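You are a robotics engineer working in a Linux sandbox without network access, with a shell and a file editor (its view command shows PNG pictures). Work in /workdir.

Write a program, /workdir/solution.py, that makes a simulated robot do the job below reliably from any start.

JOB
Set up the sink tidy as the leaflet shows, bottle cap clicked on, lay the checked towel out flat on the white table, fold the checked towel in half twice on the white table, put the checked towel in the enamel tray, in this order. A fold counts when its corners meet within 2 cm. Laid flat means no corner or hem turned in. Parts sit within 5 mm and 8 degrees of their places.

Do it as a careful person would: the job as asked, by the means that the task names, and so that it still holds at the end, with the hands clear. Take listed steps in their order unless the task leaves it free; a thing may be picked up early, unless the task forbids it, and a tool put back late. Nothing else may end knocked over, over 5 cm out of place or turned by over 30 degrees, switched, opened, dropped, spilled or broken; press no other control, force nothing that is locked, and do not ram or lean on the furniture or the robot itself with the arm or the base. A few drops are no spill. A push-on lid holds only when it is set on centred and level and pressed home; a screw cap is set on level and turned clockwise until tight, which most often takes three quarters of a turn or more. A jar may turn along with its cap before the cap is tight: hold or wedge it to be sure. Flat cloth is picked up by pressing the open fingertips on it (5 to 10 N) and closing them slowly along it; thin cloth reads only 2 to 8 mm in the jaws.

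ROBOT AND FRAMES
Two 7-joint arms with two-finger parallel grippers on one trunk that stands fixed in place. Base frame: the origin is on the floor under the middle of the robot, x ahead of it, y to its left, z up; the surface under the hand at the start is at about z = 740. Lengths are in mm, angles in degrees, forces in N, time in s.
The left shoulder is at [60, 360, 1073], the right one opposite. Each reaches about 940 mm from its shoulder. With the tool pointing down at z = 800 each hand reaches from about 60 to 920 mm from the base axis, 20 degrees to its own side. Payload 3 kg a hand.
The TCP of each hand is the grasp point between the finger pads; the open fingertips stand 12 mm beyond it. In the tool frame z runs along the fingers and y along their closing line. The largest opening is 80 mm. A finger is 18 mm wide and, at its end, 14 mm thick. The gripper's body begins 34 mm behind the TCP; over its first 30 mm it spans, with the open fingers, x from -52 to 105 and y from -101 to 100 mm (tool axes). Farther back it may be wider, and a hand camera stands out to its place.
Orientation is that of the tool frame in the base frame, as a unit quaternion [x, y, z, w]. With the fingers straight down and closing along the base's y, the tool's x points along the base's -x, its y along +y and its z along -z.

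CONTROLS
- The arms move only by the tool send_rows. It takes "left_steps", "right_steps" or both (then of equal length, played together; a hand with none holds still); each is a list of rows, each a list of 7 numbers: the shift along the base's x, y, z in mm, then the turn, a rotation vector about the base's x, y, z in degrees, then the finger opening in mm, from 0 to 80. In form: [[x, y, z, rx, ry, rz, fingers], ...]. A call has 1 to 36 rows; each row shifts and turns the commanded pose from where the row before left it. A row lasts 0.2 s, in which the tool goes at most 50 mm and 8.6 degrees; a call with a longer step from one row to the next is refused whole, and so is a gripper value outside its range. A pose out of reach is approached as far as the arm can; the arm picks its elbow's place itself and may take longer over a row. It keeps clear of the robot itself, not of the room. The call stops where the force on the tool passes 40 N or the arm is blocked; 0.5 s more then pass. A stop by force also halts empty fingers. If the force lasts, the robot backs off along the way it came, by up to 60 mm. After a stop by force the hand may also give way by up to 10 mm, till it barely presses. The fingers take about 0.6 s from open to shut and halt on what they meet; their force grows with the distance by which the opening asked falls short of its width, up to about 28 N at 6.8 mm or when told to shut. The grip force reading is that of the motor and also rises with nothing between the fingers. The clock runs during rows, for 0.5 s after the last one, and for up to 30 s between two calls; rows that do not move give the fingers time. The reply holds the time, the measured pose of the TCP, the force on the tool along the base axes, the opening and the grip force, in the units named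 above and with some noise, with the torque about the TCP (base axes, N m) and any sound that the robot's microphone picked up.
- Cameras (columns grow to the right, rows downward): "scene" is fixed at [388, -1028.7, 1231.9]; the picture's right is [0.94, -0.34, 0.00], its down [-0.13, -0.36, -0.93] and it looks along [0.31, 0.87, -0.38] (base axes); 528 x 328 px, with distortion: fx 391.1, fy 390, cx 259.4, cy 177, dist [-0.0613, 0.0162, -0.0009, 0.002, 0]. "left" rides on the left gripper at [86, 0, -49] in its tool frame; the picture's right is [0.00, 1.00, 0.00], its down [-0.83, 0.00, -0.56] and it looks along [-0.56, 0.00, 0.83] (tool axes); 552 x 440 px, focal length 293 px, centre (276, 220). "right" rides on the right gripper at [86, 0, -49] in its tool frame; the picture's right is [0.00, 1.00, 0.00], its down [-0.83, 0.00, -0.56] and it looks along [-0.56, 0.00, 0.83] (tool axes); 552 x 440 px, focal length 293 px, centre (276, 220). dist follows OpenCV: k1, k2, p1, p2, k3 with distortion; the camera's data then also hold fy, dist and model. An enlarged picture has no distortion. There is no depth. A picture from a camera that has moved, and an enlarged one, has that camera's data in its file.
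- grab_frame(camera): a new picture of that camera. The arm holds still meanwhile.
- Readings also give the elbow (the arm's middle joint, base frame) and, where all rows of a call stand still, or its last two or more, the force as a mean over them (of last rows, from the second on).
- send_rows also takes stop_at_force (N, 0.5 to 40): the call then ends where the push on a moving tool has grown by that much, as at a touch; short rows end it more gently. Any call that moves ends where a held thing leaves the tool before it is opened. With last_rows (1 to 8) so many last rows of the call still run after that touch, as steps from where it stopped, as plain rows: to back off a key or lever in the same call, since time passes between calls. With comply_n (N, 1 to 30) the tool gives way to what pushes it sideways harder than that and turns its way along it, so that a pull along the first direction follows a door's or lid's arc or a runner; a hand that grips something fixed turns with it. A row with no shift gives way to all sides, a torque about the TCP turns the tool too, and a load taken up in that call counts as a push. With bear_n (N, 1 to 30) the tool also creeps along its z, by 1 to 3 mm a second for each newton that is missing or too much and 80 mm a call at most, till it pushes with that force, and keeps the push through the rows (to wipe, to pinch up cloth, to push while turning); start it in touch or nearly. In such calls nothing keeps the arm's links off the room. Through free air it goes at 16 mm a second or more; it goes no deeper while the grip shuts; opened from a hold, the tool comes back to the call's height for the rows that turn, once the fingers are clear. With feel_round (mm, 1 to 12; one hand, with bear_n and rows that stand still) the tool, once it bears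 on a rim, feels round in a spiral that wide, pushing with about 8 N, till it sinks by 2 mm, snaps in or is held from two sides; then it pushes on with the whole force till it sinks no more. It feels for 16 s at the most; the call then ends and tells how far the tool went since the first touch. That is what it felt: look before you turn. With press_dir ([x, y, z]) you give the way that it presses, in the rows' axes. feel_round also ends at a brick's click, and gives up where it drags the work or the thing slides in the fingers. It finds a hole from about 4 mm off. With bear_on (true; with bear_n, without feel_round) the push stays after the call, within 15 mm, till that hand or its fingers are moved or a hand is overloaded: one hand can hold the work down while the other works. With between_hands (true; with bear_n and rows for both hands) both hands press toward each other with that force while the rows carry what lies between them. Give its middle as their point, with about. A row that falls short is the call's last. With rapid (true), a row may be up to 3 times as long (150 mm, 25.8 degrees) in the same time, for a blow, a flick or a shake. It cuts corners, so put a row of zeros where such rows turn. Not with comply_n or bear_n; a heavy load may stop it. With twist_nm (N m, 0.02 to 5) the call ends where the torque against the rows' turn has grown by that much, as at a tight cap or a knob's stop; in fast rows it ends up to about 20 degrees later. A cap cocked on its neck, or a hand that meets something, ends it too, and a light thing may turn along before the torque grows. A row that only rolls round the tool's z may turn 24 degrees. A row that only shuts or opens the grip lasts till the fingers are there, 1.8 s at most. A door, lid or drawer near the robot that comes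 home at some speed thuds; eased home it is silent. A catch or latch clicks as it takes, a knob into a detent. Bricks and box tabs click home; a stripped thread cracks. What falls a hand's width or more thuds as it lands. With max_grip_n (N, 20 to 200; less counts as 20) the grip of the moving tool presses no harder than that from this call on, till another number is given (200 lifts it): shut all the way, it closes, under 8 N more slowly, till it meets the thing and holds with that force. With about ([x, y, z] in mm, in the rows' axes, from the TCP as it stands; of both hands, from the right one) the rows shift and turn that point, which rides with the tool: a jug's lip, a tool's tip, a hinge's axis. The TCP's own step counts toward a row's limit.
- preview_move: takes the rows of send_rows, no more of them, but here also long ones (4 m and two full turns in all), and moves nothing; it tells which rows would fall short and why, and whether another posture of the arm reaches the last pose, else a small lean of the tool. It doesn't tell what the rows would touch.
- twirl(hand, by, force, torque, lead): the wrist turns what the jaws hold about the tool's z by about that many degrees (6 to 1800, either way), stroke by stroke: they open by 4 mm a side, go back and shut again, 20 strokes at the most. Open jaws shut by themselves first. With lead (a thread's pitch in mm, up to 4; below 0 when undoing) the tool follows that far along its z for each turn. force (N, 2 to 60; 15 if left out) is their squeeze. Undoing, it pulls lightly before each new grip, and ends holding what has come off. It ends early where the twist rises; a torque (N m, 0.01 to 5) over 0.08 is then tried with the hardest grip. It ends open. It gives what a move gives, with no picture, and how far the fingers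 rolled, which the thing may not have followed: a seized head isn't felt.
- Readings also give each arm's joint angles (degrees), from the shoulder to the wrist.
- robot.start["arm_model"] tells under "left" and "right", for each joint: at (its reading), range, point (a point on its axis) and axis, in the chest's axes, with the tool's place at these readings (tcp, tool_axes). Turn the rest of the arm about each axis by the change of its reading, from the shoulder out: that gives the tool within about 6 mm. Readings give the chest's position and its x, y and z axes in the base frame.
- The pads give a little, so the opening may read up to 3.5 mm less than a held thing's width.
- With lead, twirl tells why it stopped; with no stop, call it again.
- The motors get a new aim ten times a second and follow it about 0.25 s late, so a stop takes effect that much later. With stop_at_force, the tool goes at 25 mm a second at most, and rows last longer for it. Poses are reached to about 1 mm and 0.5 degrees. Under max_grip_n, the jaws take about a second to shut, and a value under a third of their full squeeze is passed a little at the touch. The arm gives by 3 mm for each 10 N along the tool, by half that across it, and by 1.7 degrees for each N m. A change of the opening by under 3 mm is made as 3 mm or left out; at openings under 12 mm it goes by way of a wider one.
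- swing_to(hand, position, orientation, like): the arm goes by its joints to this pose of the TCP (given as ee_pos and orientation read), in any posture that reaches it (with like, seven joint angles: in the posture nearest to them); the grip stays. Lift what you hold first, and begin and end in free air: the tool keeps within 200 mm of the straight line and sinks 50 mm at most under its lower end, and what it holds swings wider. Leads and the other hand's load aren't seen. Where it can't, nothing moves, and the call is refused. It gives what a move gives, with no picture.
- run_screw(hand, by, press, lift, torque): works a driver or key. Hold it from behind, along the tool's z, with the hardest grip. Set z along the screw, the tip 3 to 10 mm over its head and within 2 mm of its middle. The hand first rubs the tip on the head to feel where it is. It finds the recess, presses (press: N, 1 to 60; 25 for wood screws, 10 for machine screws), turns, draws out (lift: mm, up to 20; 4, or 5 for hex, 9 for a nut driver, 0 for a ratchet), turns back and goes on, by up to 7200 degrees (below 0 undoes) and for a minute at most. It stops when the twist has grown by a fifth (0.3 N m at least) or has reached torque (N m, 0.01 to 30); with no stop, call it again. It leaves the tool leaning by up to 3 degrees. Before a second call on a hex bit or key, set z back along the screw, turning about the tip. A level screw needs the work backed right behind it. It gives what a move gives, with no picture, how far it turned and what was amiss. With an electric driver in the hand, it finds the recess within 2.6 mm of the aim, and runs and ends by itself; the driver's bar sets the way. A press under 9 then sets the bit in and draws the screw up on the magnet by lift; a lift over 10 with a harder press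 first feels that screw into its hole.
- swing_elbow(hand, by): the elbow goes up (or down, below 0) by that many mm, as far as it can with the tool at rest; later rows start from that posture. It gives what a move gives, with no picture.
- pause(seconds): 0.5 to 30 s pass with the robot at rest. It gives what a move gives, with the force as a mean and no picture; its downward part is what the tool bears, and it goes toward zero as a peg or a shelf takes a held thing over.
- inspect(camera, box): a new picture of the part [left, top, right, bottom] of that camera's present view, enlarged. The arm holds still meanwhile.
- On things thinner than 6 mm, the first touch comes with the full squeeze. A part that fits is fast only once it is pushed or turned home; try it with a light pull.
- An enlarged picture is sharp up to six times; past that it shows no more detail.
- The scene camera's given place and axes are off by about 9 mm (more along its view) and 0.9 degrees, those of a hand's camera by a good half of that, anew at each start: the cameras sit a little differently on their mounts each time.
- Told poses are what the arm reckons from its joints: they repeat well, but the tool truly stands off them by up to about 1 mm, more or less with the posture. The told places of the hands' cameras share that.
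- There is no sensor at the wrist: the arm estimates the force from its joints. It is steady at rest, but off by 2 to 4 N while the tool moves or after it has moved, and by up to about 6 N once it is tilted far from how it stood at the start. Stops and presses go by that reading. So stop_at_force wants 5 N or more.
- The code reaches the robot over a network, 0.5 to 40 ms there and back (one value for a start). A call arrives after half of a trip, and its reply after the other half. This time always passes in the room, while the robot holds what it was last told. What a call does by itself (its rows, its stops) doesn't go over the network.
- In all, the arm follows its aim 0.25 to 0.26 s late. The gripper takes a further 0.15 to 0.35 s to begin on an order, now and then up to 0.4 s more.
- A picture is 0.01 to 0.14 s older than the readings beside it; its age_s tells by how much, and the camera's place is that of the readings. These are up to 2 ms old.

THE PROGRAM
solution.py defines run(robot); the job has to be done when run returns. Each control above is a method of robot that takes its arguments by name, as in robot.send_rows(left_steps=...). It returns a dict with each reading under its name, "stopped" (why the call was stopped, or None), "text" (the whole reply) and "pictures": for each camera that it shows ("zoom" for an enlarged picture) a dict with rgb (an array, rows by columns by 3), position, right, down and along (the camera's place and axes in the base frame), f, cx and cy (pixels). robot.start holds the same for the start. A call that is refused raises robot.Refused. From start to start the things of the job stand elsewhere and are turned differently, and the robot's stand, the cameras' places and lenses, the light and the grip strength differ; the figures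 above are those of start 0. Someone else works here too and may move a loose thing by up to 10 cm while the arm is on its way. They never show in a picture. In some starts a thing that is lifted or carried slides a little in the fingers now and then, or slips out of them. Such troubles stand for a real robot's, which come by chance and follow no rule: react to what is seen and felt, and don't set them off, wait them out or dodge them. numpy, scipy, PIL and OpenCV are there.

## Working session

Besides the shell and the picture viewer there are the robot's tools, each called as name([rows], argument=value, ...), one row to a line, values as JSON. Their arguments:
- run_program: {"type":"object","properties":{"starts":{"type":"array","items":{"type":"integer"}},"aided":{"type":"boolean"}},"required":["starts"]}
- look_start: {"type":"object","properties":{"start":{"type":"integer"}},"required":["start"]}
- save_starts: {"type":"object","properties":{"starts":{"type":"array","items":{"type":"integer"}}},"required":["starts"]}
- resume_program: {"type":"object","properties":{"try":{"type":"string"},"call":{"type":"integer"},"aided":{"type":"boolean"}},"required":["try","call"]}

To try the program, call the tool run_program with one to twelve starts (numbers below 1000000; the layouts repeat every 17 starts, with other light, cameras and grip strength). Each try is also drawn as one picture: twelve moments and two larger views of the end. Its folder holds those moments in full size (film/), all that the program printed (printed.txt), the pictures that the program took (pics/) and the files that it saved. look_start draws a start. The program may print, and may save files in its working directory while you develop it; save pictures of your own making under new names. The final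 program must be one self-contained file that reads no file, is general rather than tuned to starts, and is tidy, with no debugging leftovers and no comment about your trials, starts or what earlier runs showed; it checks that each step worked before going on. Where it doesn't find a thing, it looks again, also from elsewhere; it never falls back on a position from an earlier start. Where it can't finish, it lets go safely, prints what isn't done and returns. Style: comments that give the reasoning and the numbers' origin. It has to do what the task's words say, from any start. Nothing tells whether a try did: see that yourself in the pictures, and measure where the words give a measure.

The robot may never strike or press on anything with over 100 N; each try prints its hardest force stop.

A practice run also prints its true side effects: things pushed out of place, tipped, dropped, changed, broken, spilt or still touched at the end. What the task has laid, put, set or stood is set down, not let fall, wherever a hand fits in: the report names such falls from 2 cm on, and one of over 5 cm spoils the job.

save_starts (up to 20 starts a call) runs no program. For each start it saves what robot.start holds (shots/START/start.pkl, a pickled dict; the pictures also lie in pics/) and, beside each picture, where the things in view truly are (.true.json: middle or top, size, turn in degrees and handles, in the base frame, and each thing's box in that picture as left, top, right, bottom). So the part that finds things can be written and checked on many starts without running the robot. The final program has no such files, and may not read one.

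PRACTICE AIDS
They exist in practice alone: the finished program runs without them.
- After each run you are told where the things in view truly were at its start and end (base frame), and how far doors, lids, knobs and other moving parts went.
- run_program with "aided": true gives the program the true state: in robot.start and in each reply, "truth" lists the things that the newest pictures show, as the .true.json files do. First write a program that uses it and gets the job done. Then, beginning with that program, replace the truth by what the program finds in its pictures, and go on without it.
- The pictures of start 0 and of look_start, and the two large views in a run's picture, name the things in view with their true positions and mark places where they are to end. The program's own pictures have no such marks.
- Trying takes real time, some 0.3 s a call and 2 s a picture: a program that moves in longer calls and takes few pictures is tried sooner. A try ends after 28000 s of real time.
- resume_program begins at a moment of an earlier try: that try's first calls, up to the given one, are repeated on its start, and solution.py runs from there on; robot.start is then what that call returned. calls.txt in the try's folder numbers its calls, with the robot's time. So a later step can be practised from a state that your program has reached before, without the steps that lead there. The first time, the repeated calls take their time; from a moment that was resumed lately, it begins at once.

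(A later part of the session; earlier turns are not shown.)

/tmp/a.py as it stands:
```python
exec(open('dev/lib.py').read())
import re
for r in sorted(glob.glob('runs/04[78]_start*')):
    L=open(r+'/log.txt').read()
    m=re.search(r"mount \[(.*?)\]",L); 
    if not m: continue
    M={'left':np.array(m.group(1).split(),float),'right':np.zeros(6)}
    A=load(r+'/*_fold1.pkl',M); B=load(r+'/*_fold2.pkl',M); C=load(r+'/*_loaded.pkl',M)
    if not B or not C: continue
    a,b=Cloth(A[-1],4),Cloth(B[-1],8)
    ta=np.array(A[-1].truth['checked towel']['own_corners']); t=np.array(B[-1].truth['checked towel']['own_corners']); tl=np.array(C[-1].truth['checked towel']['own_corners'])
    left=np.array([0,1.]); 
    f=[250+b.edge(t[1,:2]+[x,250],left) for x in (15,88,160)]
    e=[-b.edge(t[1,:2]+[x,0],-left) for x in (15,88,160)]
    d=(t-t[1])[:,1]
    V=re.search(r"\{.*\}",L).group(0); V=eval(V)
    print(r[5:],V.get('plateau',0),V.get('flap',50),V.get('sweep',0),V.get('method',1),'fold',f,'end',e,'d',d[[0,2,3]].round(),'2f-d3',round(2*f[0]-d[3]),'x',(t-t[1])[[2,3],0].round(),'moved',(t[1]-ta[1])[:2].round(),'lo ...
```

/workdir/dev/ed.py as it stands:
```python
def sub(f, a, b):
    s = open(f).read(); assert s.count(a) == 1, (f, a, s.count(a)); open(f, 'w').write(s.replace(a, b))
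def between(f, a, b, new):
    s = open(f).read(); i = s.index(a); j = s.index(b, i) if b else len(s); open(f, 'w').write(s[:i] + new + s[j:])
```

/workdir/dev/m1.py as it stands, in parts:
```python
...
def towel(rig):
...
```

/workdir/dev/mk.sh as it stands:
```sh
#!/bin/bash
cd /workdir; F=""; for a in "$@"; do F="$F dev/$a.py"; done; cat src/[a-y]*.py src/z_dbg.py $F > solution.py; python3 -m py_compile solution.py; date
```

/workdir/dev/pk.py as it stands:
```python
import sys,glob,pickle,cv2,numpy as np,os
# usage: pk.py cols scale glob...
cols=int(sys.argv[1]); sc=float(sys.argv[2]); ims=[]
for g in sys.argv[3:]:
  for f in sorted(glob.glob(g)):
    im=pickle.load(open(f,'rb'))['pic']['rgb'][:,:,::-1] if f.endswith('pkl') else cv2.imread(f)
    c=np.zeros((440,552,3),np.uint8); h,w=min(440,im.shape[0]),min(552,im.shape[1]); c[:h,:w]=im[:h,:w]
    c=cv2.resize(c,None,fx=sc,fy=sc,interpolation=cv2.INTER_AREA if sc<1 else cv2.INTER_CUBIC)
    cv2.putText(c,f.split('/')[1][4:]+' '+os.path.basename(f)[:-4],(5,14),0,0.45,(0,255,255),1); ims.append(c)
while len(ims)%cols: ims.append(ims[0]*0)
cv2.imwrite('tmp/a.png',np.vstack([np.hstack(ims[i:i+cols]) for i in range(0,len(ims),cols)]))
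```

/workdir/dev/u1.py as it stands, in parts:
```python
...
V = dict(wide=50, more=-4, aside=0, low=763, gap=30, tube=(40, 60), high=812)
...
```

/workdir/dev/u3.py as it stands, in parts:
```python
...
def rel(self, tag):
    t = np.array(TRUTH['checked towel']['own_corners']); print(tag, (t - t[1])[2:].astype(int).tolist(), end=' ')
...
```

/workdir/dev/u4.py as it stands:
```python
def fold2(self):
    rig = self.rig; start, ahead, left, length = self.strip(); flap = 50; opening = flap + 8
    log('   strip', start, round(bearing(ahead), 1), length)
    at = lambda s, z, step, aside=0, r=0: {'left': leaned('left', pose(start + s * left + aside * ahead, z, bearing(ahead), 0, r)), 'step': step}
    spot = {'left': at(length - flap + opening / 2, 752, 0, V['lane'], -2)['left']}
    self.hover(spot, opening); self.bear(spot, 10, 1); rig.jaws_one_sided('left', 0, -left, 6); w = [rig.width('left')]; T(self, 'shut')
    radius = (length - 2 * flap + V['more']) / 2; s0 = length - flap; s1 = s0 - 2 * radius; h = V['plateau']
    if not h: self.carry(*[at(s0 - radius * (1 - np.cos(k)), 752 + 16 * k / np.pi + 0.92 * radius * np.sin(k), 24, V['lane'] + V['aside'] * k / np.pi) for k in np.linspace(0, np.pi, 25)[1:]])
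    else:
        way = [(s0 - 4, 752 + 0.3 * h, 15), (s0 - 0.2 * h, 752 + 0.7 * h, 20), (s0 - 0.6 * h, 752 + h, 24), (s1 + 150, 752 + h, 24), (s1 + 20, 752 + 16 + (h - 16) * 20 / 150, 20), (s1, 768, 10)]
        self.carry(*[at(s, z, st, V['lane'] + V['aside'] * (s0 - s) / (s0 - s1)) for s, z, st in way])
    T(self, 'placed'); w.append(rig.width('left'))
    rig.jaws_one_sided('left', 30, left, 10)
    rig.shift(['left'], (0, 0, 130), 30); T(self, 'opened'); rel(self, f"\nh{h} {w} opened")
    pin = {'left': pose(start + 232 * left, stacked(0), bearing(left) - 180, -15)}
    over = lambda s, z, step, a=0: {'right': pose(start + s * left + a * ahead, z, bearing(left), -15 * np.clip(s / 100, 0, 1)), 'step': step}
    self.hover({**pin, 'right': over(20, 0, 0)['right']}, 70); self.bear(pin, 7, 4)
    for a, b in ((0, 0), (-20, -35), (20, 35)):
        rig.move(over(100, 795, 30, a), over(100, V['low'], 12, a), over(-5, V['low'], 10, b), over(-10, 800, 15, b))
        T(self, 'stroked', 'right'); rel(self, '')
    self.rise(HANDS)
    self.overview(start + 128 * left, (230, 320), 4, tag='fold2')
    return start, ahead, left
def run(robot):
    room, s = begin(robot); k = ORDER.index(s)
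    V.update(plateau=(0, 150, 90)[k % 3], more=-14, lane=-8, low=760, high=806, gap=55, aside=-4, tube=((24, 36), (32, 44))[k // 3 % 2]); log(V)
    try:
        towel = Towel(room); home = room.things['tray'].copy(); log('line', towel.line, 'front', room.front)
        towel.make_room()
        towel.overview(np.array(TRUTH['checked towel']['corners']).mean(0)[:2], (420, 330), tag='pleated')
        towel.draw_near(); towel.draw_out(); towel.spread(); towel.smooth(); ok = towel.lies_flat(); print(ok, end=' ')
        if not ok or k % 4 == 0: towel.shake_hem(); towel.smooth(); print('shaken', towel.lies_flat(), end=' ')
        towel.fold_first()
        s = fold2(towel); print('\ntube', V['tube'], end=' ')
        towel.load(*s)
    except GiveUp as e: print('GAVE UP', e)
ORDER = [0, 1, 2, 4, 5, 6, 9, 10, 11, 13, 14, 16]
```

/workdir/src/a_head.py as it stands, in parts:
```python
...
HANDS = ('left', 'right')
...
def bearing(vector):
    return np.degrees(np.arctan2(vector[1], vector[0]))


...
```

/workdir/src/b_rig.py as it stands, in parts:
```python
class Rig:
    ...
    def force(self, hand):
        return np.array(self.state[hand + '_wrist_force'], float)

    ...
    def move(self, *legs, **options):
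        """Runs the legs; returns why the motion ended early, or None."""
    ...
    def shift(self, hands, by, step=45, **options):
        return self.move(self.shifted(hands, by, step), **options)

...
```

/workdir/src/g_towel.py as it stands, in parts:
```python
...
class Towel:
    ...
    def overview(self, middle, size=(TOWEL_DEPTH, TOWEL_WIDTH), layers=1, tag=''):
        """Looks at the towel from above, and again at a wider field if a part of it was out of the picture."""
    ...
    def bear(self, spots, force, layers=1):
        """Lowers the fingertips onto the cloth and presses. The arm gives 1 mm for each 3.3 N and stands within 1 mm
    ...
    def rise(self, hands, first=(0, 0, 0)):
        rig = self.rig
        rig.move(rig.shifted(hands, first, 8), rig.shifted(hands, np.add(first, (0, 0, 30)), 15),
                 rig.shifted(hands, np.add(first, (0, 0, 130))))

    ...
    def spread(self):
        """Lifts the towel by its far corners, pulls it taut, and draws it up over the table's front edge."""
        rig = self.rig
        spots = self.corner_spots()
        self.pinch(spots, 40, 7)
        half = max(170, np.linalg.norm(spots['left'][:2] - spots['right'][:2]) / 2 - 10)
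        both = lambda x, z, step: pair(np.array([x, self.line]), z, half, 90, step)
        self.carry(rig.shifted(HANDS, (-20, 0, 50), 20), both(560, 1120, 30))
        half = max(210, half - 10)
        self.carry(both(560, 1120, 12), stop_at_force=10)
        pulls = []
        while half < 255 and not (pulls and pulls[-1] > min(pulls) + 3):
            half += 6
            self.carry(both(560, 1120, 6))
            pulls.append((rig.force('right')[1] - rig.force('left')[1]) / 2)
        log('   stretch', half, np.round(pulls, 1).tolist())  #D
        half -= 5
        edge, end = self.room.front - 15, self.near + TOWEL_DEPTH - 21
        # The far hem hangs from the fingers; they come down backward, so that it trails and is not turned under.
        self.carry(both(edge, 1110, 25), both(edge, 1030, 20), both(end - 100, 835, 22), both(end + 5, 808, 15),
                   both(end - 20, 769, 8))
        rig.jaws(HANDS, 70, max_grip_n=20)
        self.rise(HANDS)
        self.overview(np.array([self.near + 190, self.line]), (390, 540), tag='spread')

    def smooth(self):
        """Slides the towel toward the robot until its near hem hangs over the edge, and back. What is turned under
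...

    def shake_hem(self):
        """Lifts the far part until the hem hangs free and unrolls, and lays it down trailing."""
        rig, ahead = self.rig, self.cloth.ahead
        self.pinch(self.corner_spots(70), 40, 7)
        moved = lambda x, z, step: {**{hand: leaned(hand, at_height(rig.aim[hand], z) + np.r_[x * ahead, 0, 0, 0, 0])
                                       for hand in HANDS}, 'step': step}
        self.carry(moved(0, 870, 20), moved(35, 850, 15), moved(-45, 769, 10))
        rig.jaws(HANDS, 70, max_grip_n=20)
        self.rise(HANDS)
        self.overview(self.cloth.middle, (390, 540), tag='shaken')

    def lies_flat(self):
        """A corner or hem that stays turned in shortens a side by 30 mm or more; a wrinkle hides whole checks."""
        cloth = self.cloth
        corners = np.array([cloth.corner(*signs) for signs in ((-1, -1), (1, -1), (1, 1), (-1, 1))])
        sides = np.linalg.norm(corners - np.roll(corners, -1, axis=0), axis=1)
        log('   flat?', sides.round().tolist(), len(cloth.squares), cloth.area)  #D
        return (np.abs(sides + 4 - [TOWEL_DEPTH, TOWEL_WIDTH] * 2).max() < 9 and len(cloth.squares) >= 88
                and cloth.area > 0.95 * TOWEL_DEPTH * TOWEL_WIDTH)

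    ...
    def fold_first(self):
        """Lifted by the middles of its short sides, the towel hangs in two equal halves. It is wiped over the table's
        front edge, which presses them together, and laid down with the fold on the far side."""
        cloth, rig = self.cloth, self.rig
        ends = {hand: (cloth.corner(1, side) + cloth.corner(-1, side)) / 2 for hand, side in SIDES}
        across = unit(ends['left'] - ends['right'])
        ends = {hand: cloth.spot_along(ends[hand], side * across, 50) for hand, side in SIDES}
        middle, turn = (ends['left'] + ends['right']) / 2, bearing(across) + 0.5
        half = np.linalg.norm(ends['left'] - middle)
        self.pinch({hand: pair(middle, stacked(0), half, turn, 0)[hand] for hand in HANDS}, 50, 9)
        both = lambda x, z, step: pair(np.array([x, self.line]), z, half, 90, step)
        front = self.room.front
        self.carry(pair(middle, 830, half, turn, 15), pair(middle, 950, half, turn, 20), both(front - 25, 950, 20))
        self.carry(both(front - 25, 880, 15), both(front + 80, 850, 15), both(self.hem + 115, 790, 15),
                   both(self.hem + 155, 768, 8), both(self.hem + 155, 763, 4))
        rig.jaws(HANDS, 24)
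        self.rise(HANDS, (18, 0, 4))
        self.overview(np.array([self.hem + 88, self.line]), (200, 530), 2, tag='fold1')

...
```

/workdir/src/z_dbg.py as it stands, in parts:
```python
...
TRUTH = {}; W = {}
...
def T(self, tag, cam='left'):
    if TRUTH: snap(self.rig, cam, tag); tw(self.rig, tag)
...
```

```bash
cd /workdir && cat > /tmp/e.py <<'EOF'
exec(open('dev/ed.py').read())
f='src/g_towel.py'
between(f,"    def shake_hem(self):","    def lies_flat","")
sub(f,"bearing(across) + 0.5","bearing(across)")
sub(f,"""        while half < 255 and not (pulls and pulls[-1] > min(pulls) + 3):
            half += 6
""","""        while half < 244 and not (pulls and pulls[-1] > min(pulls) + 2.2):
            half = min(half + 6, 244)
""")
sub(f,"        half -= 5\n","        half -= 3\n")
f='dev/u4.py'
sub(f,"""    self.rise(HANDS)
    self.overview(start + 128""","""    for a, b in ((-15, -25), (15, 25)):
        rig.move(over(105, 795, 30, a), over(105, 766, 12, a)); z = rig.force('right')[2]
        rig.move(over(105, V['wipe'], 3, a)); f = round(rig.force('right')[2] - z, 1)
        rig.move(over(8, V['wipe'], 8, b), over(0, 800, 15, b))
        T(self, 'wiped', 'right'); rel(self, f'W{f}')
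    self.rise(HANDS)
    self.overview(start + 128""")
sub(f,"self.bear(pin, 7, 4)","self.bear(pin, 10, 4)")
sub(f,"plateau=(0, 150, 90)[k % 3], more=-14,","plateau=(150, 125)[k % 2], wipe=(756.5, 757.5)[k // 2 % 2], more=-3,")
sub(f,"tube=((24, 36), (32, 44))[k // 3 % 2]","tube=((24, 36), (16, 30), (32, 44))[k // 4]")
sub(f,"        if not ok or k % 4 == 0: towel.shake_hem(); towel.smooth(); print('shaken', towel.lies_flat(), end=' ')\n","")
sub(f,"ORDER = [0, 1, 2, 4, 5, 6, 9, 10, 11, 13, 14, 16]","ORDER = [0, 1, 3, 5, 6, 7, 8, 11, 12, 14, 15, 16]")
sub(f,"t = np" if False else "rig.shift(['left'], (0, 0, 130), 30); T(self, 'opened');","rig.shift(['left'], (0, 0, 130), 30); T(self, 'opened'); print('bottom', round((np.array(TRUTH['checked towel']['own_corners'][1][:2]) - start) @ left), end='');")
EOF
python3 /tmp/e.py; dev/mk.sh u1 u3 u4
```

```text
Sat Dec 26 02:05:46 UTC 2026
```

run_program(starts=[0,1,3,5,6,7,8,11,12,14,15,16], aided=true)

```text
start 0: the program ran to its end; ended at 310 s after 139 calls; force stops 0; side effects: none; picture: runs/049_start0/film.png
truly, at the start (base frame, mm): sink tidy middle [501.0, -283.0, 756.0], turned 154.0 degrees; dish sponge middle [700.0, -323.0, 769.0], turned -46.0 degrees; brush cup middle [405.0, -141.0, 773.0], turned -103.0 degrees; pot brush middle [437.0, -440.0, 790.0], turned 97.0 degrees; soap bottle middle [525.0, -425.0, 797.0], turned -146.0 degrees; bottle cap middle [484.0, -151.0, 753.0], turned 22.0 degrees; checked towel middle [543.0, 118.0, 753.0], its own corners [[408.0, -19.0, 741.0], [729.0, 38.0, 741.0], [683.0, 244.0, 741.0], [356.0, 197.0, 741.0]], 39% lying open; white table top [675.0, 70.0, 740.0], turned 90.0 degrees; towel tray top [580.0, 492.0, 744.0], turned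 -73.0 degrees; sink tidy leaflet middle [865.0, -258.0, 873.0], turned -86.0 degrees; enamel tray middle [580.0, 492.0, 754.0], turned -73.0 degrees
truly, at the end (base frame, mm): sink tidy middle [501.0, -283.0, 756.0], turned 154.0 degrees; dish sponge middle [700.0, -323.0, 769.0], turned -46.0 degrees; brush cup middle [405.0, -141.0, 773.0], turned -103.0 degrees; pot brush middle [437.0, -440.0, 790.0], turned 97.0 degrees; soap bottle middle [525.0, -425.0, 797.0], turned -146.0 degrees; bottle cap middle [484.0, -151.0, 753.0], turned 22.0 degrees; checked towel middle [464.0, 473.0, 748.0], its own corners [[394.0, 337.0, 746.0], [390.0, 341.0, 745.0], [387.0, 356.0, 750.0], [386.0, 344.0, 751.0]], 26% lying open; white table top [675.0, 70.0, 740.0], turned 90.0 degrees; towel tray top [467.0, 457.0, 744.0], turned 0.0 degrees; enamel tray middle [467.0, 457.0, 754.0], turned 0.0 degrees
flat [355, 516, 352, 510] 745.0; True F1 [-3  6] [4 8]; bottom 2
h150 [12.5, 4.9] opened [[5, 64, 13], [2, 34, 36]]  [[0, 3, 6], [-3, 1, 4]]  [[0, -2, 6], [-2, 0, 5]]  [[2, -1, 6], [-2, -1, 4]] W10.0 [[3, -1, 6], [-2, -2, 4]] W9.2 [[4, 1, 6], [-2, -2, 5]] fold2 9 [[3, -7], [4, 1], [-2, -2]]; 
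tube (24, 36) loaded 21 [[4, -4], [-3, 15], [-4, 3]];

start 1: the program ran to its end; ended at 348 s after 153 calls; force stops 0; side effects: none; picture: runs/049_start1/film.png
truly, at the start (base frame, mm): sink tidy middle [646.0, -353.0, 756.0], turned 104.0 degrees; dish sponge middle [804.0, -208.0, 769.0], turned 76.0 degrees; brush cup middle [484.0, -126.0, 773.0], turned 142.0 degrees; pot brush middle [471.0, -431.0, 790.0], turned -110.0 degrees; soap bottle middle [797.0, -317.0, 797.0], turned 29.0 degrees; bottle cap middle [691.0, -201.0, 753.0], turned 121.0 degrees; checked towel middle [659.0, 128.0, 753.0], its own corners [[506.0, 11.0, 741.0], [832.0, 25.0, 741.0], [812.0, 240.0, 743.0], [484.0, 232.0, 741.0]], 39% lying open; white table top [775.0, 70.0, 740.0], turned 90.0 degrees; towel tray top [650.0, 488.0, 744.0], turned -78.0 degrees; enamel tray middle [650.0, 488.0, 754.0], turned -78.0 degrees
truly, at the end (base frame, mm): sink tidy middle [646.0, -353.0, 756.0], turned 104.0 degrees; dish sponge middle [804.0, -208.0, 769.0], turned 76.0 degrees; brush cup middle [484.0, -126.0, 773.0], turned 142.0 degrees; pot brush middle [471.0, -431.0, 790.0], turned -110.0 degrees; soap bottle middle [797.0, -317.0, 797.0], turned 29.0 degrees; bottle cap middle [691.0, -201.0, 753.0], turned 121.0 degrees; checked towel middle [531.0, 502.0, 747.0], its own corners [[455.0, 368.0, 747.0], [452.0, 374.0, 745.0], [446.0, 394.0, 750.0], [445.0, 379.0, 751.0]], 26% lying open; white table top [775.0, 70.0, 740.0], turned 90.0 degrees; towel tray top [539.0, 492.0, 744.0], turned 0.0 degrees; enamel tray middle [539.0, 492.0, 754.0], turned 0.0 degrees
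flat [354, 514, 353, 512] 744.0; True F1 [-3  7] [4 7]; bottom 1
h125 [4.6, 4.6] opened [[6, 6, 6], [-7, 1, 7]]  [[5, 3, 5], [-8, 1, 6]]  [[5, -1, 5], [-8, 1, 6]]  [[4, -1, 5], [-8, 1, 6]] W5.2 [[4, -2, 5], [-7, 0, 6]] W4.4 [[2, 3, 6], [-7, 0, 5]] fold2 13 [[3, -8], [2, 3], [-7, 0]]; 
tube (24, 36) loaded 28 [[3, -6], [-6, 20], [-7, 5]];

start 3: the program ran to its end; ended at 317 s after 137 calls; force stops 0; side effects: none; picture: runs/049_start3/film.png
truly, at the start (base frame, mm): sink tidy middle [547.0, -189.0, 756.0], turned -180.0 degrees; dish sponge middle [768.0, -227.0, 769.0], turned 130.0 degrees; brush cup middle [463.0, -427.0, 773.0], turned 123.0 degrees; pot brush middle [809.0, -451.0, 790.0], turned 165.0 degrees; soap bottle middle [595.0, -325.0, 797.0], turned 81.0 degrees; bottle cap middle [475.0, -540.0, 753.0], turned -65.0 degrees; checked towel middle [700.0, 41.0, 753.0], its own corners [[542.0, -70.0, 741.0], [868.0, -70.0, 741.0], [861.0, 141.0, 743.0], [530.0, 152.0, 741.0]], 39% lying open; white table top [775.0, 20.0, 740.0], turned 90.0 degrees; towel tray top [685.0, 376.0, 744.0], turned -90.0 degrees; enamel tray middle [685.0, 376.0, 754.0], turned -90.0 degrees
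truly, at the end (base frame, mm): sink tidy middle [547.0, -189.0, 756.0], turned -180.0 degrees; dish sponge middle [768.0, -227.0, 769.0], turned 130.0 degrees; brush cup middle [463.0, -427.0, 773.0], turned 123.0 degrees; pot brush middle [809.0, -451.0, 790.0], turned 165.0 degrees; soap bottle middle [595.0, -325.0, 797.0], turned 81.0 degrees; bottle cap middle [475.0, -540.0, 753.0], turned -65.0 degrees; checked towel middle [548.0, 494.0, 748.0], its own corners [[489.0, 342.0, 753.0], [482.0, 347.0, 745.0], [484.0, 381.0, 752.0], [476.0, 374.0, 752.0]], 27% lying open; white table top [775.0, 20.0, 740.0], turned 90.0 degrees; towel tray top [545.0, 484.0, 744.0], turned -1.0 degrees; enamel tray middle [545.0, 484.0, 754.0], turned -1.0 degrees
flat [353, 515, 351, 508] 748.0; True F1 [-5  3] [5 7]; bottom -1
h150 [7.4, 6.8] opened [[-1, 29, 12], [-7, 23, 12]]  [[-2, 29, 8], [-8, 23, 8]]  [[-3, 27, 6], [-8, 22, 5]]  [[-2, 28, 6], [-8, 22, 5]] W5.7 [[-2, 26, 6], [-8, 20, 5]] W3.9 [[1, 29, 7], [-8, 21, 6]] fold2 34 [[6, -5], [1, 29], [-8, 21]]; 
tube (24, 36) loaded 39 [[7, -5], [2, 34], [-6, 27]];

start 5: the program ran to its end; ended at 336 s after 145 calls; force stops 0; side effects: none; picture: runs/049_start5/film.png
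truly, at the start (base frame, mm): sink tidy middle [578.0, -408.0, 756.0], turned -125.0 degrees; dish sponge middle [714.0, -125.0, 769.0], turned -78.0 degrees; brush cup middle [398.0, -261.0, 773.0], turned -160.0 degrees; pot brush middle [499.0, -164.0, 790.0], turned -48.0 degrees; soap bottle middle [594.0, -224.0, 797.0], turned 150.0 degrees; bottle cap middle [346.0, -396.0, 753.0], turned 93.0 degrees; checked towel middle [568.0, 117.0, 753.0], its own corners [[387.0, 52.0, 741.0], [702.0, -34.0, 741.0], [747.0, 177.0, 747.0], [433.0, 268.0, 741.0]], 39% lying open; white table top [675.0, 70.0, 740.0], turned 90.0 degrees; towel tray top [567.0, 452.0, 744.0], turned -97.0 degrees; enamel tray middle [567.0, 452.0, 754.0], turned -97.0 degrees; sink tidy leaflet middle [869.0, -265.0, 873.0], turned -87.0 degrees
truly, at the end (base frame, mm): sink tidy middle [578.0, -408.0, 756.0], turned -125.0 degrees; dish sponge middle [714.0, -125.0, 769.0], turned -78.0 degrees; brush cup middle [398.0, -261.0, 773.0], turned -160.0 degrees; pot brush middle [499.0, -164.0, 790.0], turned -48.0 degrees; soap bottle middle [594.0, -224.0, 797.0], turned 150.0 degrees; bottle cap middle [346.0, -396.0, 753.0], turned 93.0 degrees; checked towel middle [473.0, 527.0, 748.0], its own corners [[407.0, 377.0, 747.0], [403.0, 380.0, 745.0], [406.0, 415.0, 757.0], [401.0, 410.0, 749.0]], 27% lying open; white table top [675.0, 70.0, 740.0], turned 90.0 degrees; towel tray top [470.0, 514.0, 744.0], turned 0.0 degrees; enamel tray middle [470.0, 514.0, 754.0], turned 0.0 degrees
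flat [355, 517, 352, 513] 748.0; True F1 [-2  4] [4 6]; bottom -2
h125 [7.8, 7.0] opened [[0, 30, 14], [-5, 23, 5]]  [[-1, 29, 11], [-5, 24, 4]]  [[-2, 28, 12], [-5, 23, 4]]  [[-1, 29, 12], [-5, 23, 4]] W6.2 [[-1, 28, 11], [-5, 23, 4]] W4.7 [[1, 31, 13], [-5, 23, 4]] fold2 37 [[2, -4], [1, 31], [-5, 23]]; 
tube (24, 36) loaded 39 [[4, -3], [3, 35], [-2, 30]];

start 6: the program ran to its end; ended at 368 s after 155 calls; force stops 0; side effects: none; picture: runs/049_start6/film.png
truly, at the start (base frame, mm): sink tidy middle [513.0, -355.0, 756.0], turned 58.0 degrees; dish sponge middle [580.0, -150.0, 769.0], turned -112.0 degrees; brush cup middle [467.0, -193.0, 773.0], turned 142.0 degrees; pot brush middle [305.0, -273.0, 790.0], turned 16.0 degrees; soap bottle middle [678.0, -315.0, 797.0], turned 2.0 degrees; bottle cap middle [367.0, -187.0, 753.0], turned -106.0 degrees; checked towel middle [499.0, 157.0, 751.0], its own corners [[341.0, 42.0, 741.0], [667.0, 41.0, 741.0], [658.0, 255.0, 741.0], [327.0, 261.0, 741.0]], 43% lying open; white table top [625.0, 70.0, 740.0], turned 90.0 degrees; towel tray top [478.0, 461.0, 744.0], turned -69.0 degrees; sink tidy leaflet middle [842.0, -181.0, 873.0], turned -84.0 degrees; enamel tray middle [478.0, 461.0, 754.0], turned -69.0 degrees
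truly, at the end (base frame, mm): sink tidy middle [513.0, -355.0, 756.0], turned 58.0 degrees; dish sponge middle [580.0, -150.0, 769.0], turned -112.0 degrees; brush cup middle [467.0, -193.0, 773.0], turned 142.0 degrees; pot brush middle [305.0, -273.0, 790.0], turned 16.0 degrees; soap bottle middle [678.0, -315.0, 797.0], turned 2.0 degrees; bottle cap middle [367.0, -187.0, 753.0], turned -106.0 degrees; checked towel middle [463.0, 465.0, 748.0], its own corners [[373.0, 341.0, 746.0], [371.0, 344.0, 745.0], [389.0, 345.0, 755.0], [404.0, 335.0, 762.0]], 26% lying open; white table top [625.0, 70.0, 740.0], turned 90.0 degrees; towel tray top [469.0, 462.0, 744.0], turned 0.0 degrees; enamel tray middle [469.0, 462.0, 754.0], turned 0.0 degrees
flat [353, 517, 353, 513] 746.0; True F1 [-2  4] [4 5]; bottom -3
h150 [14.2, 4.4] opened [[9, 71, 5], [33, -4, 19]]  [[5, 0, 3], [27, 0, 3]]  [[6, -1, 3], [28, -1, 4]]  [[12, -4, 3], [24, 5, 4]] W5.2 [[19, -6, 2], [27, 5, 7]] W3.1 [[22, -10, 4], [41, -8, 6]] fold2 43 [[2, -4], [22, -9], [42, -8]]; 
tube (16, 30) loaded 38 [[2, -3], [18, 1], [33, -9]];

start 7: the program ran to its end; ended at 329 s after 142 calls; force stops 0; side effects: none; picture: runs/049_start7/film.png
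truly, at the start (base frame, mm): sink tidy middle [502.0, -379.0, 756.0], turned -31.0 degrees; dish sponge middle [674.0, -426.0, 769.0], turned 11.0 degrees; brush cup middle [532.0, -203.0, 773.0], turned -119.0 degrees; pot brush middle [433.0, -514.0, 790.0], turned 130.0 degrees; soap bottle middle [699.0, -209.0, 797.0], turned -104.0 degrees; bottle cap middle [743.0, -335.0, 753.0], turned -171.0 degrees; checked towel middle [579.0, 33.0, 753.0], its own corners [[400.0, -35.0, 741.0], [715.0, -116.0, 741.0], [758.0, 95.0, 746.0], [443.0, 183.0, 741.0]], 39% lying open; white table top [725.0, 20.0, 740.0], turned 90.0 degrees; towel tray top [568.0, 336.0, 744.0], turned -77.0 degrees; enamel tray middle [568.0, 336.0, 754.0], turned -77.0 degrees
truly, at the end (base frame, mm): sink tidy middle [502.0, -379.0, 756.0], turned -31.0 degrees; dish sponge middle [674.0, -426.0, 769.0], turned 11.0 degrees; brush cup middle [532.0, -203.0, 773.0], turned -119.0 degrees; pot brush middle [433.0, -514.0, 790.0], turned 130.0 degrees; soap bottle middle [700.0, -209.0, 797.0], turned -104.0 degrees; bottle cap middle [743.0, -335.0, 753.0], turned -171.0 degrees; checked towel middle [480.0, 426.0, 747.0], its own corners [[399.0, 299.0, 746.0], [396.0, 303.0, 745.0], [400.0, 311.0, 756.0], [394.0, 298.0, 748.0]], 27% lying open; white table top [725.0, 20.0, 740.0], turned 90.0 degrees; towel tray top [489.0, 416.0, 744.0], turned 0.0 degrees; enamel tray middle [489.0, 416.0, 754.0], turned 0.0 degrees
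flat [353, 516, 353, 514] 746.0; True F1 [-2  4] [4 6]; bottom 2
h125 [15.4, 15.4] opened [[3, 63, 9], [0, 52, 22]]  [[-3, -1, 9], [-5, -6, 4]]  [[-5, -2, 9], [-4, -6, 3]]  [[-4, -1, 9], [-4, -6, 3]] W7.5 [[-3, -3, 9], [-5, -6, 3]] W6.3 [[1, 1, 12], [-5, -7, 2]] fold2 14 [[2, -5], [1, 1], [-5, -7]]; 
tube (16, 30) loaded 16 [[3, -4], [4, 8], [-2, -5]];

start 8: the program ran to its end; ended at 319 s after 144 calls; force stops 0; side effects: none; picture: runs/049_start8/film.png
truly, at the start (base frame, mm): sink tidy middle [617.0, -421.0, 756.0], turned -65.0 degrees; dish sponge middle [449.0, -502.0, 769.0], turned -77.0 degrees; brush cup middle [755.0, -194.0, 773.0], turned 9.0 degrees; pot brush middle [554.0, -262.0, 790.0], turned 135.0 degrees; soap bottle middle [860.0, -477.0, 797.0], turned -78.0 degrees; bottle cap middle [667.0, -173.0, 753.0], turned -171.0 degrees; checked towel middle [640.0, 93.0, 753.0], its own corners [[465.0, 13.0, 741.0], [785.0, -46.0, 741.0], [815.0, 166.0, 743.0], [493.0, 235.0, 741.0]], 39% lying open; white table top [775.0, 20.0, 740.0], turned 90.0 degrees; towel tray top [657.0, 356.0, 744.0], turned -101.0 degrees; enamel tray middle [657.0, 356.0, 754.0], turned -101.0 degrees
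truly, at the end (base frame, mm): sink tidy middle [617.0, -421.0, 756.0], turned -65.0 degrees; dish sponge middle [449.0, -502.0, 769.0], turned -77.0 degrees; brush cup middle [755.0, -194.0, 773.0], turned 9.0 degrees; pot brush middle [554.0, -262.0, 790.0], turned 135.0 degrees; soap bottle middle [860.0, -477.0, 797.0], turned -78.0 degrees; bottle cap middle [667.0, -173.0, 753.0], turned -171.0 degrees; checked towel middle [530.0, 175.0, 743.0], its own corners [[453.0, 40.0, 744.0], [452.0, 47.0, 741.0], [448.0, 64.0, 747.0], [446.0, 51.0, 745.0]], 26% lying open; white table top [775.0, 20.0, 740.0], turned 90.0 degrees; towel tray top [536.0, 522.0, 744.0], turned 0.0 degrees; enamel tray middle [536.0, 522.0, 754.0], turned 0.0 degrees
flat [354, 513, 353, 515] 745.0; True F1 [-2  7] [3 7]; bottom 1
h150 [11.8, 3.5] opened [[-4, 20, 8], [-6, 5, 10]]  [[-5, 17, 7], [-7, 5, 6]]  [[-6, 14, 6], [-7, 4, 4]]  [[-4, 16, 6], [-6, 4, 4]] W6.3 [[-1, 12, 6], [-6, 4, 3]] W3.8 [[-3, 17, 6], [-6, 4, 4]] fold2 25 [[1, -7], [-3, 17], [-6, 4]]; 
tube (16, 30) GAVE UP the towel left the fingers

start 11: the program ran to its end; ended at 336 s after 143 calls; force stops 0; side effects: none; picture: runs/049_start11/film.png
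truly, at the start (base frame, mm): sink tidy middle [556.0, -380.0, 756.0], turned -90.0 degrees; dish sponge middle [619.0, -236.0, 769.0], turned 80.0 degrees; brush cup middle [526.0, -233.0, 773.0], turned -110.0 degrees; pot brush middle [516.0, -545.0, 790.0], turned 99.0 degrees; soap bottle middle [441.0, -412.0, 797.0], turned 74.0 degrees; bottle cap middle [587.0, -508.0, 753.0], turned -112.0 degrees; checked towel middle [628.0, 12.0, 753.0], its own corners [[480.0, -111.0, 741.0], [805.0, -85.0, 741.0], [780.0, 127.0, 742.0], [449.0, 109.0, 741.0]], 40% lying open; white table top [725.0, 20.0, 740.0], turned 90.0 degrees; towel tray top [669.0, 431.0, 744.0], turned -73.0 degrees; sink tidy leaflet middle [900.0, -331.0, 873.0], turned -83.0 degrees
truly, at the end (base frame, mm): sink tidy middle [556.0, -380.0, 756.0], turned -90.0 degrees; dish sponge middle [619.0, -236.0, 769.0], turned 80.0 degrees; brush cup middle [526.0, -233.0, 773.0], turned -110.0 degrees; pot brush middle [516.0, -545.0, 790.0], turned 99.0 degrees; soap bottle middle [441.0, -412.0, 797.0], turned 74.0 degrees; bottle cap middle [587.0, -508.0, 753.0], turned -112.0 degrees; checked towel middle [482.0, 441.0, 747.0], its own corners [[406.0, 302.0, 746.0], [403.0, 306.0, 745.0], [403.0, 336.0, 759.0], [398.0, 324.0, 752.0]], 27% lying open; white table top [725.0, 20.0, 740.0], turned 90.0 degrees; towel tray top [488.0, 424.0, 744.0], turned 0.0 degrees; enamel tray middle [488.0, 424.0, 754.0], turned 0.0 degrees
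flat [353, 516, 353, 515] 746.0; True F1 [-2  3] [2 5]; bottom 0
h125 [7.6, 7.2] opened [[-2, 30, 18], [-7, 21, 11]]  [[-3, 28, 14], [-7, 20, 7]]  [[-5, 26, 11], [-7, 20, 6]]  [[-5, 27, 11], [-7, 21, 5]] W5.2 [[-2, 26, 14], [-7, 20, 4]] W1.7 [[-2, 29, 15], [-7, 20, 4]] fold2 35 [[2, -3], [-2, 29], [-7, 20]]; 
tube (16, 30) loaded 37 [[3, -4], [0, 30], [-5, 18]];

start 12: the program ran to its end; ended at 322 s after 142 calls; force stops 0; side effects: none; picture: runs/049_start12/film.png
truly, at the start (base frame, mm): sink tidy middle [569.0, -488.0, 756.0], turned 111.0 degrees; dish sponge middle [574.0, -193.0, 769.0], turned 39.0 degrees; brush cup middle [502.0, -340.0, 773.0], turned 87.0 degrees; pot brush middle [410.0, -201.0, 790.0], turned -48.0 degrees; soap bottle middle [622.0, -300.0, 797.0], turned -16.0 degrees; bottle cap middle [409.0, -362.0, 753.0], turned 29.0 degrees; checked towel middle [635.0, 89.0, 753.0], its own corners [[447.0, 47.0, 741.0], [748.0, -78.0, 741.0], [820.0, 126.0, 743.0], [520.0, 257.0, 741.0]], 40% lying open; white table top [725.0, 20.0, 740.0], turned 90.0 degrees; towel tray top [602.0, 428.0, 744.0], turned -72.0 degrees; enamel tray middle [602.0, 428.0, 754.0], turned -72.0 degrees
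truly, at the end (base frame, mm): sink tidy middle [569.0, -488.0, 756.0], turned 111.0 degrees; dish sponge middle [574.0, -193.0, 769.0], turned 39.0 degrees; brush cup middle [502.0, -340.0, 773.0], turned 87.0 degrees; pot brush middle [410.0, -201.0, 790.0], turned -48.0 degrees; soap bottle middle [622.0, -300.0, 797.0], turned -16.0 degrees; bottle cap middle [409.0, -362.0, 753.0], turned 29.0 degrees; checked towel middle [482.0, 416.0, 748.0], its own corners [[399.0, 293.0, 746.0], [396.0, 298.0, 745.0], [401.0, 301.0, 754.0], [396.0, 289.0, 751.0]], 26% lying open; white table top [725.0, 20.0, 740.0], turned 90.0 degrees; towel tray top [491.0, 408.0, 744.0], turned 0.0 degrees; enamel tray middle [491.0, 408.0, 754.0], turned 0.0 degrees
flat [355, 516, 353, 513] 744.0; True F1 [-3  6] [2 8]; bottom 3
h150 [15.2, 15.1] opened [[2, 54, 12], [-2, 44, 21]]  [[-4, 3, 15], [-6, -10, 7]]  [[-5, 0, 10], [-6, -10, 7]]  [[-5, 0, 10], [-6, -10, 7]] W3.9 [[-6, -1, 9], [-6, -10, 6]] W4.0 [[-1, 2, 9], [-6, -10, 7]] fold2 14 [[3, -6], [-1, 2], [-6, -10]]; 
tube (32, 44) loaded 13 [[3, -5], [5, 3], [0, -9]];

start 14: the program ran to its end; ended at 362 s after 159 calls; force stops 0; side effects: none; picture: runs/049_start14/film.png
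truly, at the start (base frame, mm): sink tidy middle [651.0, -427.0, 756.0], turned 88.0 degrees; dish sponge middle [656.0, -252.0, 769.0], turned -161.0 degrees; brush cup middle [525.0, -396.0, 773.0], turned -123.0 degrees; pot brush middle [445.0, -340.0, 790.0], turned 96.0 degrees; soap bottle middle [630.0, -565.0, 797.0], turned -135.0 degrees; bottle cap middle [550.0, -255.0, 753.0], turned -83.0 degrees; checked towel middle [630.0, 1.0, 753.0], its own corners [[511.0, -150.0, 741.0], [823.0, -58.0, 741.0], [753.0, 145.0, 742.0], [435.0, 59.0, 741.0]], 40% lying open; white table top [725.0, -30.0, 740.0], turned 90.0 degrees; towel tray top [629.0, 381.0, 744.0], turned -83.0 degrees
truly, at the end (base frame, mm): sink tidy middle [651.0, -427.0, 756.0], turned 88.0 degrees; dish sponge middle [656.0, -252.0, 769.0], turned -161.0 degrees; brush cup middle [525.0, -396.0, 773.0], turned -123.0 degrees; pot brush middle [445.0, -340.0, 790.0], turned 96.0 degrees; soap bottle middle [630.0, -565.0, 797.0], turned -135.0 degrees; bottle cap middle [550.0, -255.0, 753.0], turned -83.0 degrees; checked towel middle [474.0, 375.0, 747.0], its own corners [[398.0, 240.0, 750.0], [394.0, 238.0, 748.0], [393.0, 272.0, 751.0], [392.0, 253.0, 750.0]], 27% lying open; white table top [725.0, -30.0, 740.0], turned 90.0 degrees; towel tray top [486.0, 361.0, 744.0], turned 0.0 degrees; enamel tray middle [486.0, 361.0, 754.0], turned 0.0 degrees
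flat [355, 518, 353, 514] 745.0; True F1 [-3  3] [2 5]; bottom -1
h125 [6.5, 5.3] opened [[-1, 25, 9], [-2, 8, 12]]  [[-2, 24, 8], [-2, 8, 10]]  [[-1, 19, 8], [-2, 7, 7]]  [[-1, 19, 8], [-2, 7, 7]] W4.6 [[1, 18, 7], [-2, 7, 6]] W5.9 [[0, 23, 7], [-2, 7, 7]] fold2 26 [[3, -3], [0, 23], [-2, 6]]; 
tube (32, 44) loaded 34 [[4, 2], [-1, 34], [-2, 15]];

start 15: the program ran to its end; ended at 335 s after 145 calls; force stops 0; side effects: none; picture: runs/049_start15/film.png
truly, at the start (base frame, mm): sink tidy middle [461.0, -420.0, 756.0], turned -55.0 degrees; dish sponge middle [648.0, -459.0, 769.0], turned 70.0 degrees; brush cup middle [460.0, -197.0, 773.0], turned -39.0 degrees; pot brush middle [680.0, -266.0, 790.0], turned 75.0 degrees; soap bottle middle [771.0, -427.0, 797.0], turned -33.0 degrees; bottle cap middle [616.0, -207.0, 753.0], turned 78.0 degrees; checked towel middle [589.0, 123.0, 753.0], its own corners [[475.0, -31.0, 741.0], [784.0, 72.0, 741.0], [708.0, 272.0, 743.0], [391.0, 177.0, 741.0]], 39% lying open; white table top [725.0, 70.0, 740.0], turned 90.0 degrees; towel tray top [685.0, 453.0, 744.0], turned -88.0 degrees; enamel tray middle [685.0, 453.0, 754.0], turned -88.0 degrees
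truly, at the end (base frame, mm): sink tidy middle [461.0, -420.0, 756.0], turned -55.0 degrees; dish sponge middle [648.0, -459.0, 769.0], turned 70.0 degrees; brush cup middle [460.0, -197.0, 773.0], turned -39.0 degrees; pot brush middle [680.0, -266.0, 790.0], turned 75.0 degrees; soap bottle middle [771.0, -427.0, 797.0], turned -33.0 degrees; bottle cap middle [616.0, -207.0, 753.0], turned 78.0 degrees; checked towel middle [484.0, 442.0, 748.0], its own corners [[411.0, 305.0, 747.0], [408.0, 308.0, 745.0], [406.0, 328.0, 757.0], [407.0, 315.0, 749.0]], 26% lying open; white table top [725.0, 70.0, 740.0], turned 90.0 degrees; towel tray top [488.0, 430.0, 744.0], turned -1.0 degrees; enamel tray middle [488.0, 430.0, 754.0], turned -1.0 degrees
flat [355, 516, 352, 515] 746.0; True F1 [-3  6] [3 7]; bottom 1
h150 [3.5, 3.8] opened [[5, 66, 7], [1, 13, 29]]  [[9, -3, 9], [-3, -1, 3]]  [[8, 1, 11], [-2, -1, 3]]  [[5, 2, 14], [-2, -2, 3]] W6.7 [[6, 1, 11], [-2, -1, 3]] W3.8 [[4, 2, 12], [-2, -2, 3]] fold2 14 [[4, -6], [4, 2], [-2, -2]]; 
tube (32, 44) loaded 26 [[3, -3], [-2, 20], [-1, 7]];

start 16: the program ran to its end; ended at 320 s after 131 calls; force stops 0; side effects: none; picture: runs/049_start16/film.png
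truly, at the start (base frame, mm): sink tidy middle [671.0, -328.0, 756.0], turned -47.0 degrees; dish sponge middle [568.0, -133.0, 769.0], turned 110.0 degrees; brush cup middle [370.0, -210.0, 773.0], turned -44.0 degrees; pot brush middle [488.0, -375.0, 790.0], turned 40.0 degrees; soap bottle middle [521.0, -234.0, 797.0], turned 51.0 degrees; bottle cap middle [484.0, -457.0, 753.0], turned 135.0 degrees; checked towel middle [516.0, 81.0, 750.0], its own corners [[394.0, -72.0, 741.0], [709.0, 12.0, 741.0], [646.0, 216.0, 741.0], [323.0, 137.0, 741.0]], 44% lying open; white table top [675.0, 70.0, 740.0], turned 90.0 degrees; towel tray top [510.0, 395.0, 744.0], turned -101.0 degrees; enamel tray middle [510.0, 395.0, 754.0], turned -101.0 degrees; sink tidy leaflet middle [910.0, -220.0, 873.0], turned -90.0 degrees
truly, at the end (base frame, mm): sink tidy middle [671.0, -328.0, 756.0], turned -47.0 degrees; dish sponge middle [568.0, -133.0, 769.0], turned 110.0 degrees; brush cup middle [370.0, -210.0, 773.0], turned -44.0 degrees; pot brush middle [488.0, -375.0, 790.0], turned 40.0 degrees; soap bottle middle [521.0, -234.0, 797.0], turned 51.0 degrees; bottle cap middle [484.0, -457.0, 753.0], turned 135.0 degrees; checked towel middle [458.0, 513.0, 748.0], its own corners [[378.0, 381.0, 751.0], [391.0, 402.0, 746.0], [374.0, 412.0, 762.0], [370.0, 392.0, 751.0]], 27% lying open; white table top [675.0, 70.0, 740.0], turned 90.0 degrees; towel tray top [470.0, 494.0, 744.0], turned 0.0 degrees; enamel tray middle [470.0, 494.0, 754.0], turned 0.0 degrees
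flat [337, 495, 351, 507] 750.0; False F1 [ 8 21] [4 9]; bottom 18
h125 [5.5, 3.1] opened [[-16, 14, 16], [-19, -14, 15]]  [[-17, 9, 16], [-20, -17, 9]]  [[-18, 4, 14], [-20, -17, 8]]  [[-18, 4, 14], [-20, -17, 8]] W2.2 [[-18, 2, 17], [-20, -17, 8]] W1.9 [[-17, 4, 17], [-20, -17, 7]] fold2 31 [[-10, -23], [-17, 4], [-20, -17]]; 
tube (32, 44) loaded 33 [[-13, -21], [-17, 10], [-21, -10]];
```

```bash
cd /workdir && python3 dev/pk.py 5 0.7 $(for s in 3 5 11 12 6; do echo "runs/049_start$s/*_shut.pkl runs/049_start$s/*_placed.pkl runs/049_start$s/*_opened.pkl $(ls runs/049_start$s/*_wiped.pkl | tail -1) runs/049_start$s/*_fold2.pkl"; done); sed -i 's/04\[78\]/049/; s/f=\[250+b.edge(t\[1,:2\]+\[x,250\],left)/f=[250+int(b.edge(t[1,:2]+[x,250],left))/; s/e=\[-b.edge(t\[1,:2\]+\[x,0\],-left)/e=[-int(b.edge(t[1,:2]+[x,0],-left))/' /tmp/a.py; python3 /tmp/a.py; grep -A2 -E "towel (spread|hung|smooth)" runs/049_start16/log.txt | cut -c1-200
```

```text
049_start0 150 50 0 1 fold [248, 247, 241] end [-2, 0, -1] d [-7.  1. -2.] 2f-d3 498 x [ 4. -2.] moved [2. 0.] load [ 3. 14.  5.] (24, 36)
049_start1 125 50 0 1 fold [247, 248, 245] end [-4, 0, -4] d [-8.  3.  0.] 2f-d3 494 x [ 2. -7.] moved [1. 0.] load [ 2. 17.  5.] (24, 36)
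049_start11 125 50 0 1 fold [267, 265, 261] end [0, 5, 11] d [-3. 29. 20.] 2f-d3 514 x [-2. -7.] moved [0. 3.] load [-1.  1. -2.] (16, 30)
049_start12 150 50 0 1 fold [242, 233, 231] end [-10, -14, -18] d [ -6.   2. -10.] 2f-d3 494 x [-1. -6.] moved [-2.  6.] load [1. 1. 1.] (32, 44)
049_start14 125 50 0 1 fold [259, 260, 242] end [-1, 5, 9] d [-3. 23.  6.] 2f-d3 512 x [ 0. -2.] moved [-1.  4.] load [ 5. 11.  9.] (32, 44)
049_start15 150 50 0 1 fold [247, 250, 180] end [-2, 0, 0] d [-6.  2. -2.] 2f-d3 496 x [ 4. -2.] moved [ 6. -2.] load [ 3. 18.  9.] (32, 44)
049_start16 125 50 0 1 fold [238, 237, 180] end [-19, -21, -5] d [-23.   4. -17.] 2f-d3 493 x [-17. -20.] moved [0. 3.] load [2. 6. 7.] (32, 44)
049_start3 150 50 0 1 fold [266, 264, 262] end [-3, 3, 9] d [-5. 29. 21.] 2f-d3 511 x [ 1. -8.] moved [ 0. -2.] load [0. 5. 6.] (24, 36)
049_start5 125 50 0 1 fold [268, 264, 221] end [-1, 4, 9] d [-4. 31. 23.] 2f-d3 513 x [ 1. -5.] moved [-1.  1.] load [1. 4. 7.] (24, 36)
049_start6 150 50 0 1 fold [237, 247, 180] end [-1, -3, 11] d [-4. -9. -8.] 2f-d3 482 x [22. 42.] moved [14. -7.] load [ 1. 10. -1.] (16, 30)
049_start7 125 50 0 1 fold [245, 239, 224] end [-6, -9, -13] d [-5.  1. -7.] 2f-d3 497 x [ 1. -5.] moved [0. 5.] load [1. 7. 2.] (16, 30)
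  [105] towel spread [[383, 31, 741], [675, 66, 741], [707, 553, 750], [359, 534, 741]] 761.0 0.92 sides [294, 488, 349, 504] spread 614 w 79.9 79.9
   cloth 166044 86 True [348. 522.] 2 [[386, 33], [703, 52], [710, 556], [364, 532]]
   bear 4.5 [[0.9, 1.2], [3.8, 3.3], [3.9, 5.7]] [753.6, 750.7]
  [129] towel hung [[286, 27, 712], [603, 68, 741], [595, 552, 753], [296, 528, 687]] 753.0 0.91 sides [321, 484, 307, 502] spread 611 w 79.9 79.7
   cloth 157826 84 True [318. 532.] 0 [[304, 27], [601, 47], [598, 558], [318, 539]]
   bear 4.5 [[5.1, 2.3], [4.9, 4.8]] [752.9, 751.8]
  [155] towel smooth [[356, 28, 741], [691, 64, 741], [687, 559, 750], [337, 535, 741]] 750.0 1.0 sides [337, 495, 351, 507] spread 626 w 79.9 79.9
   cloth 179508 96 True [359. 528.] 1 [[359, 30], [691, 45], [691, 562], [342, 534]]
   flat? [332.0, 517.0, 350.0, 504.0] 96 179508
```

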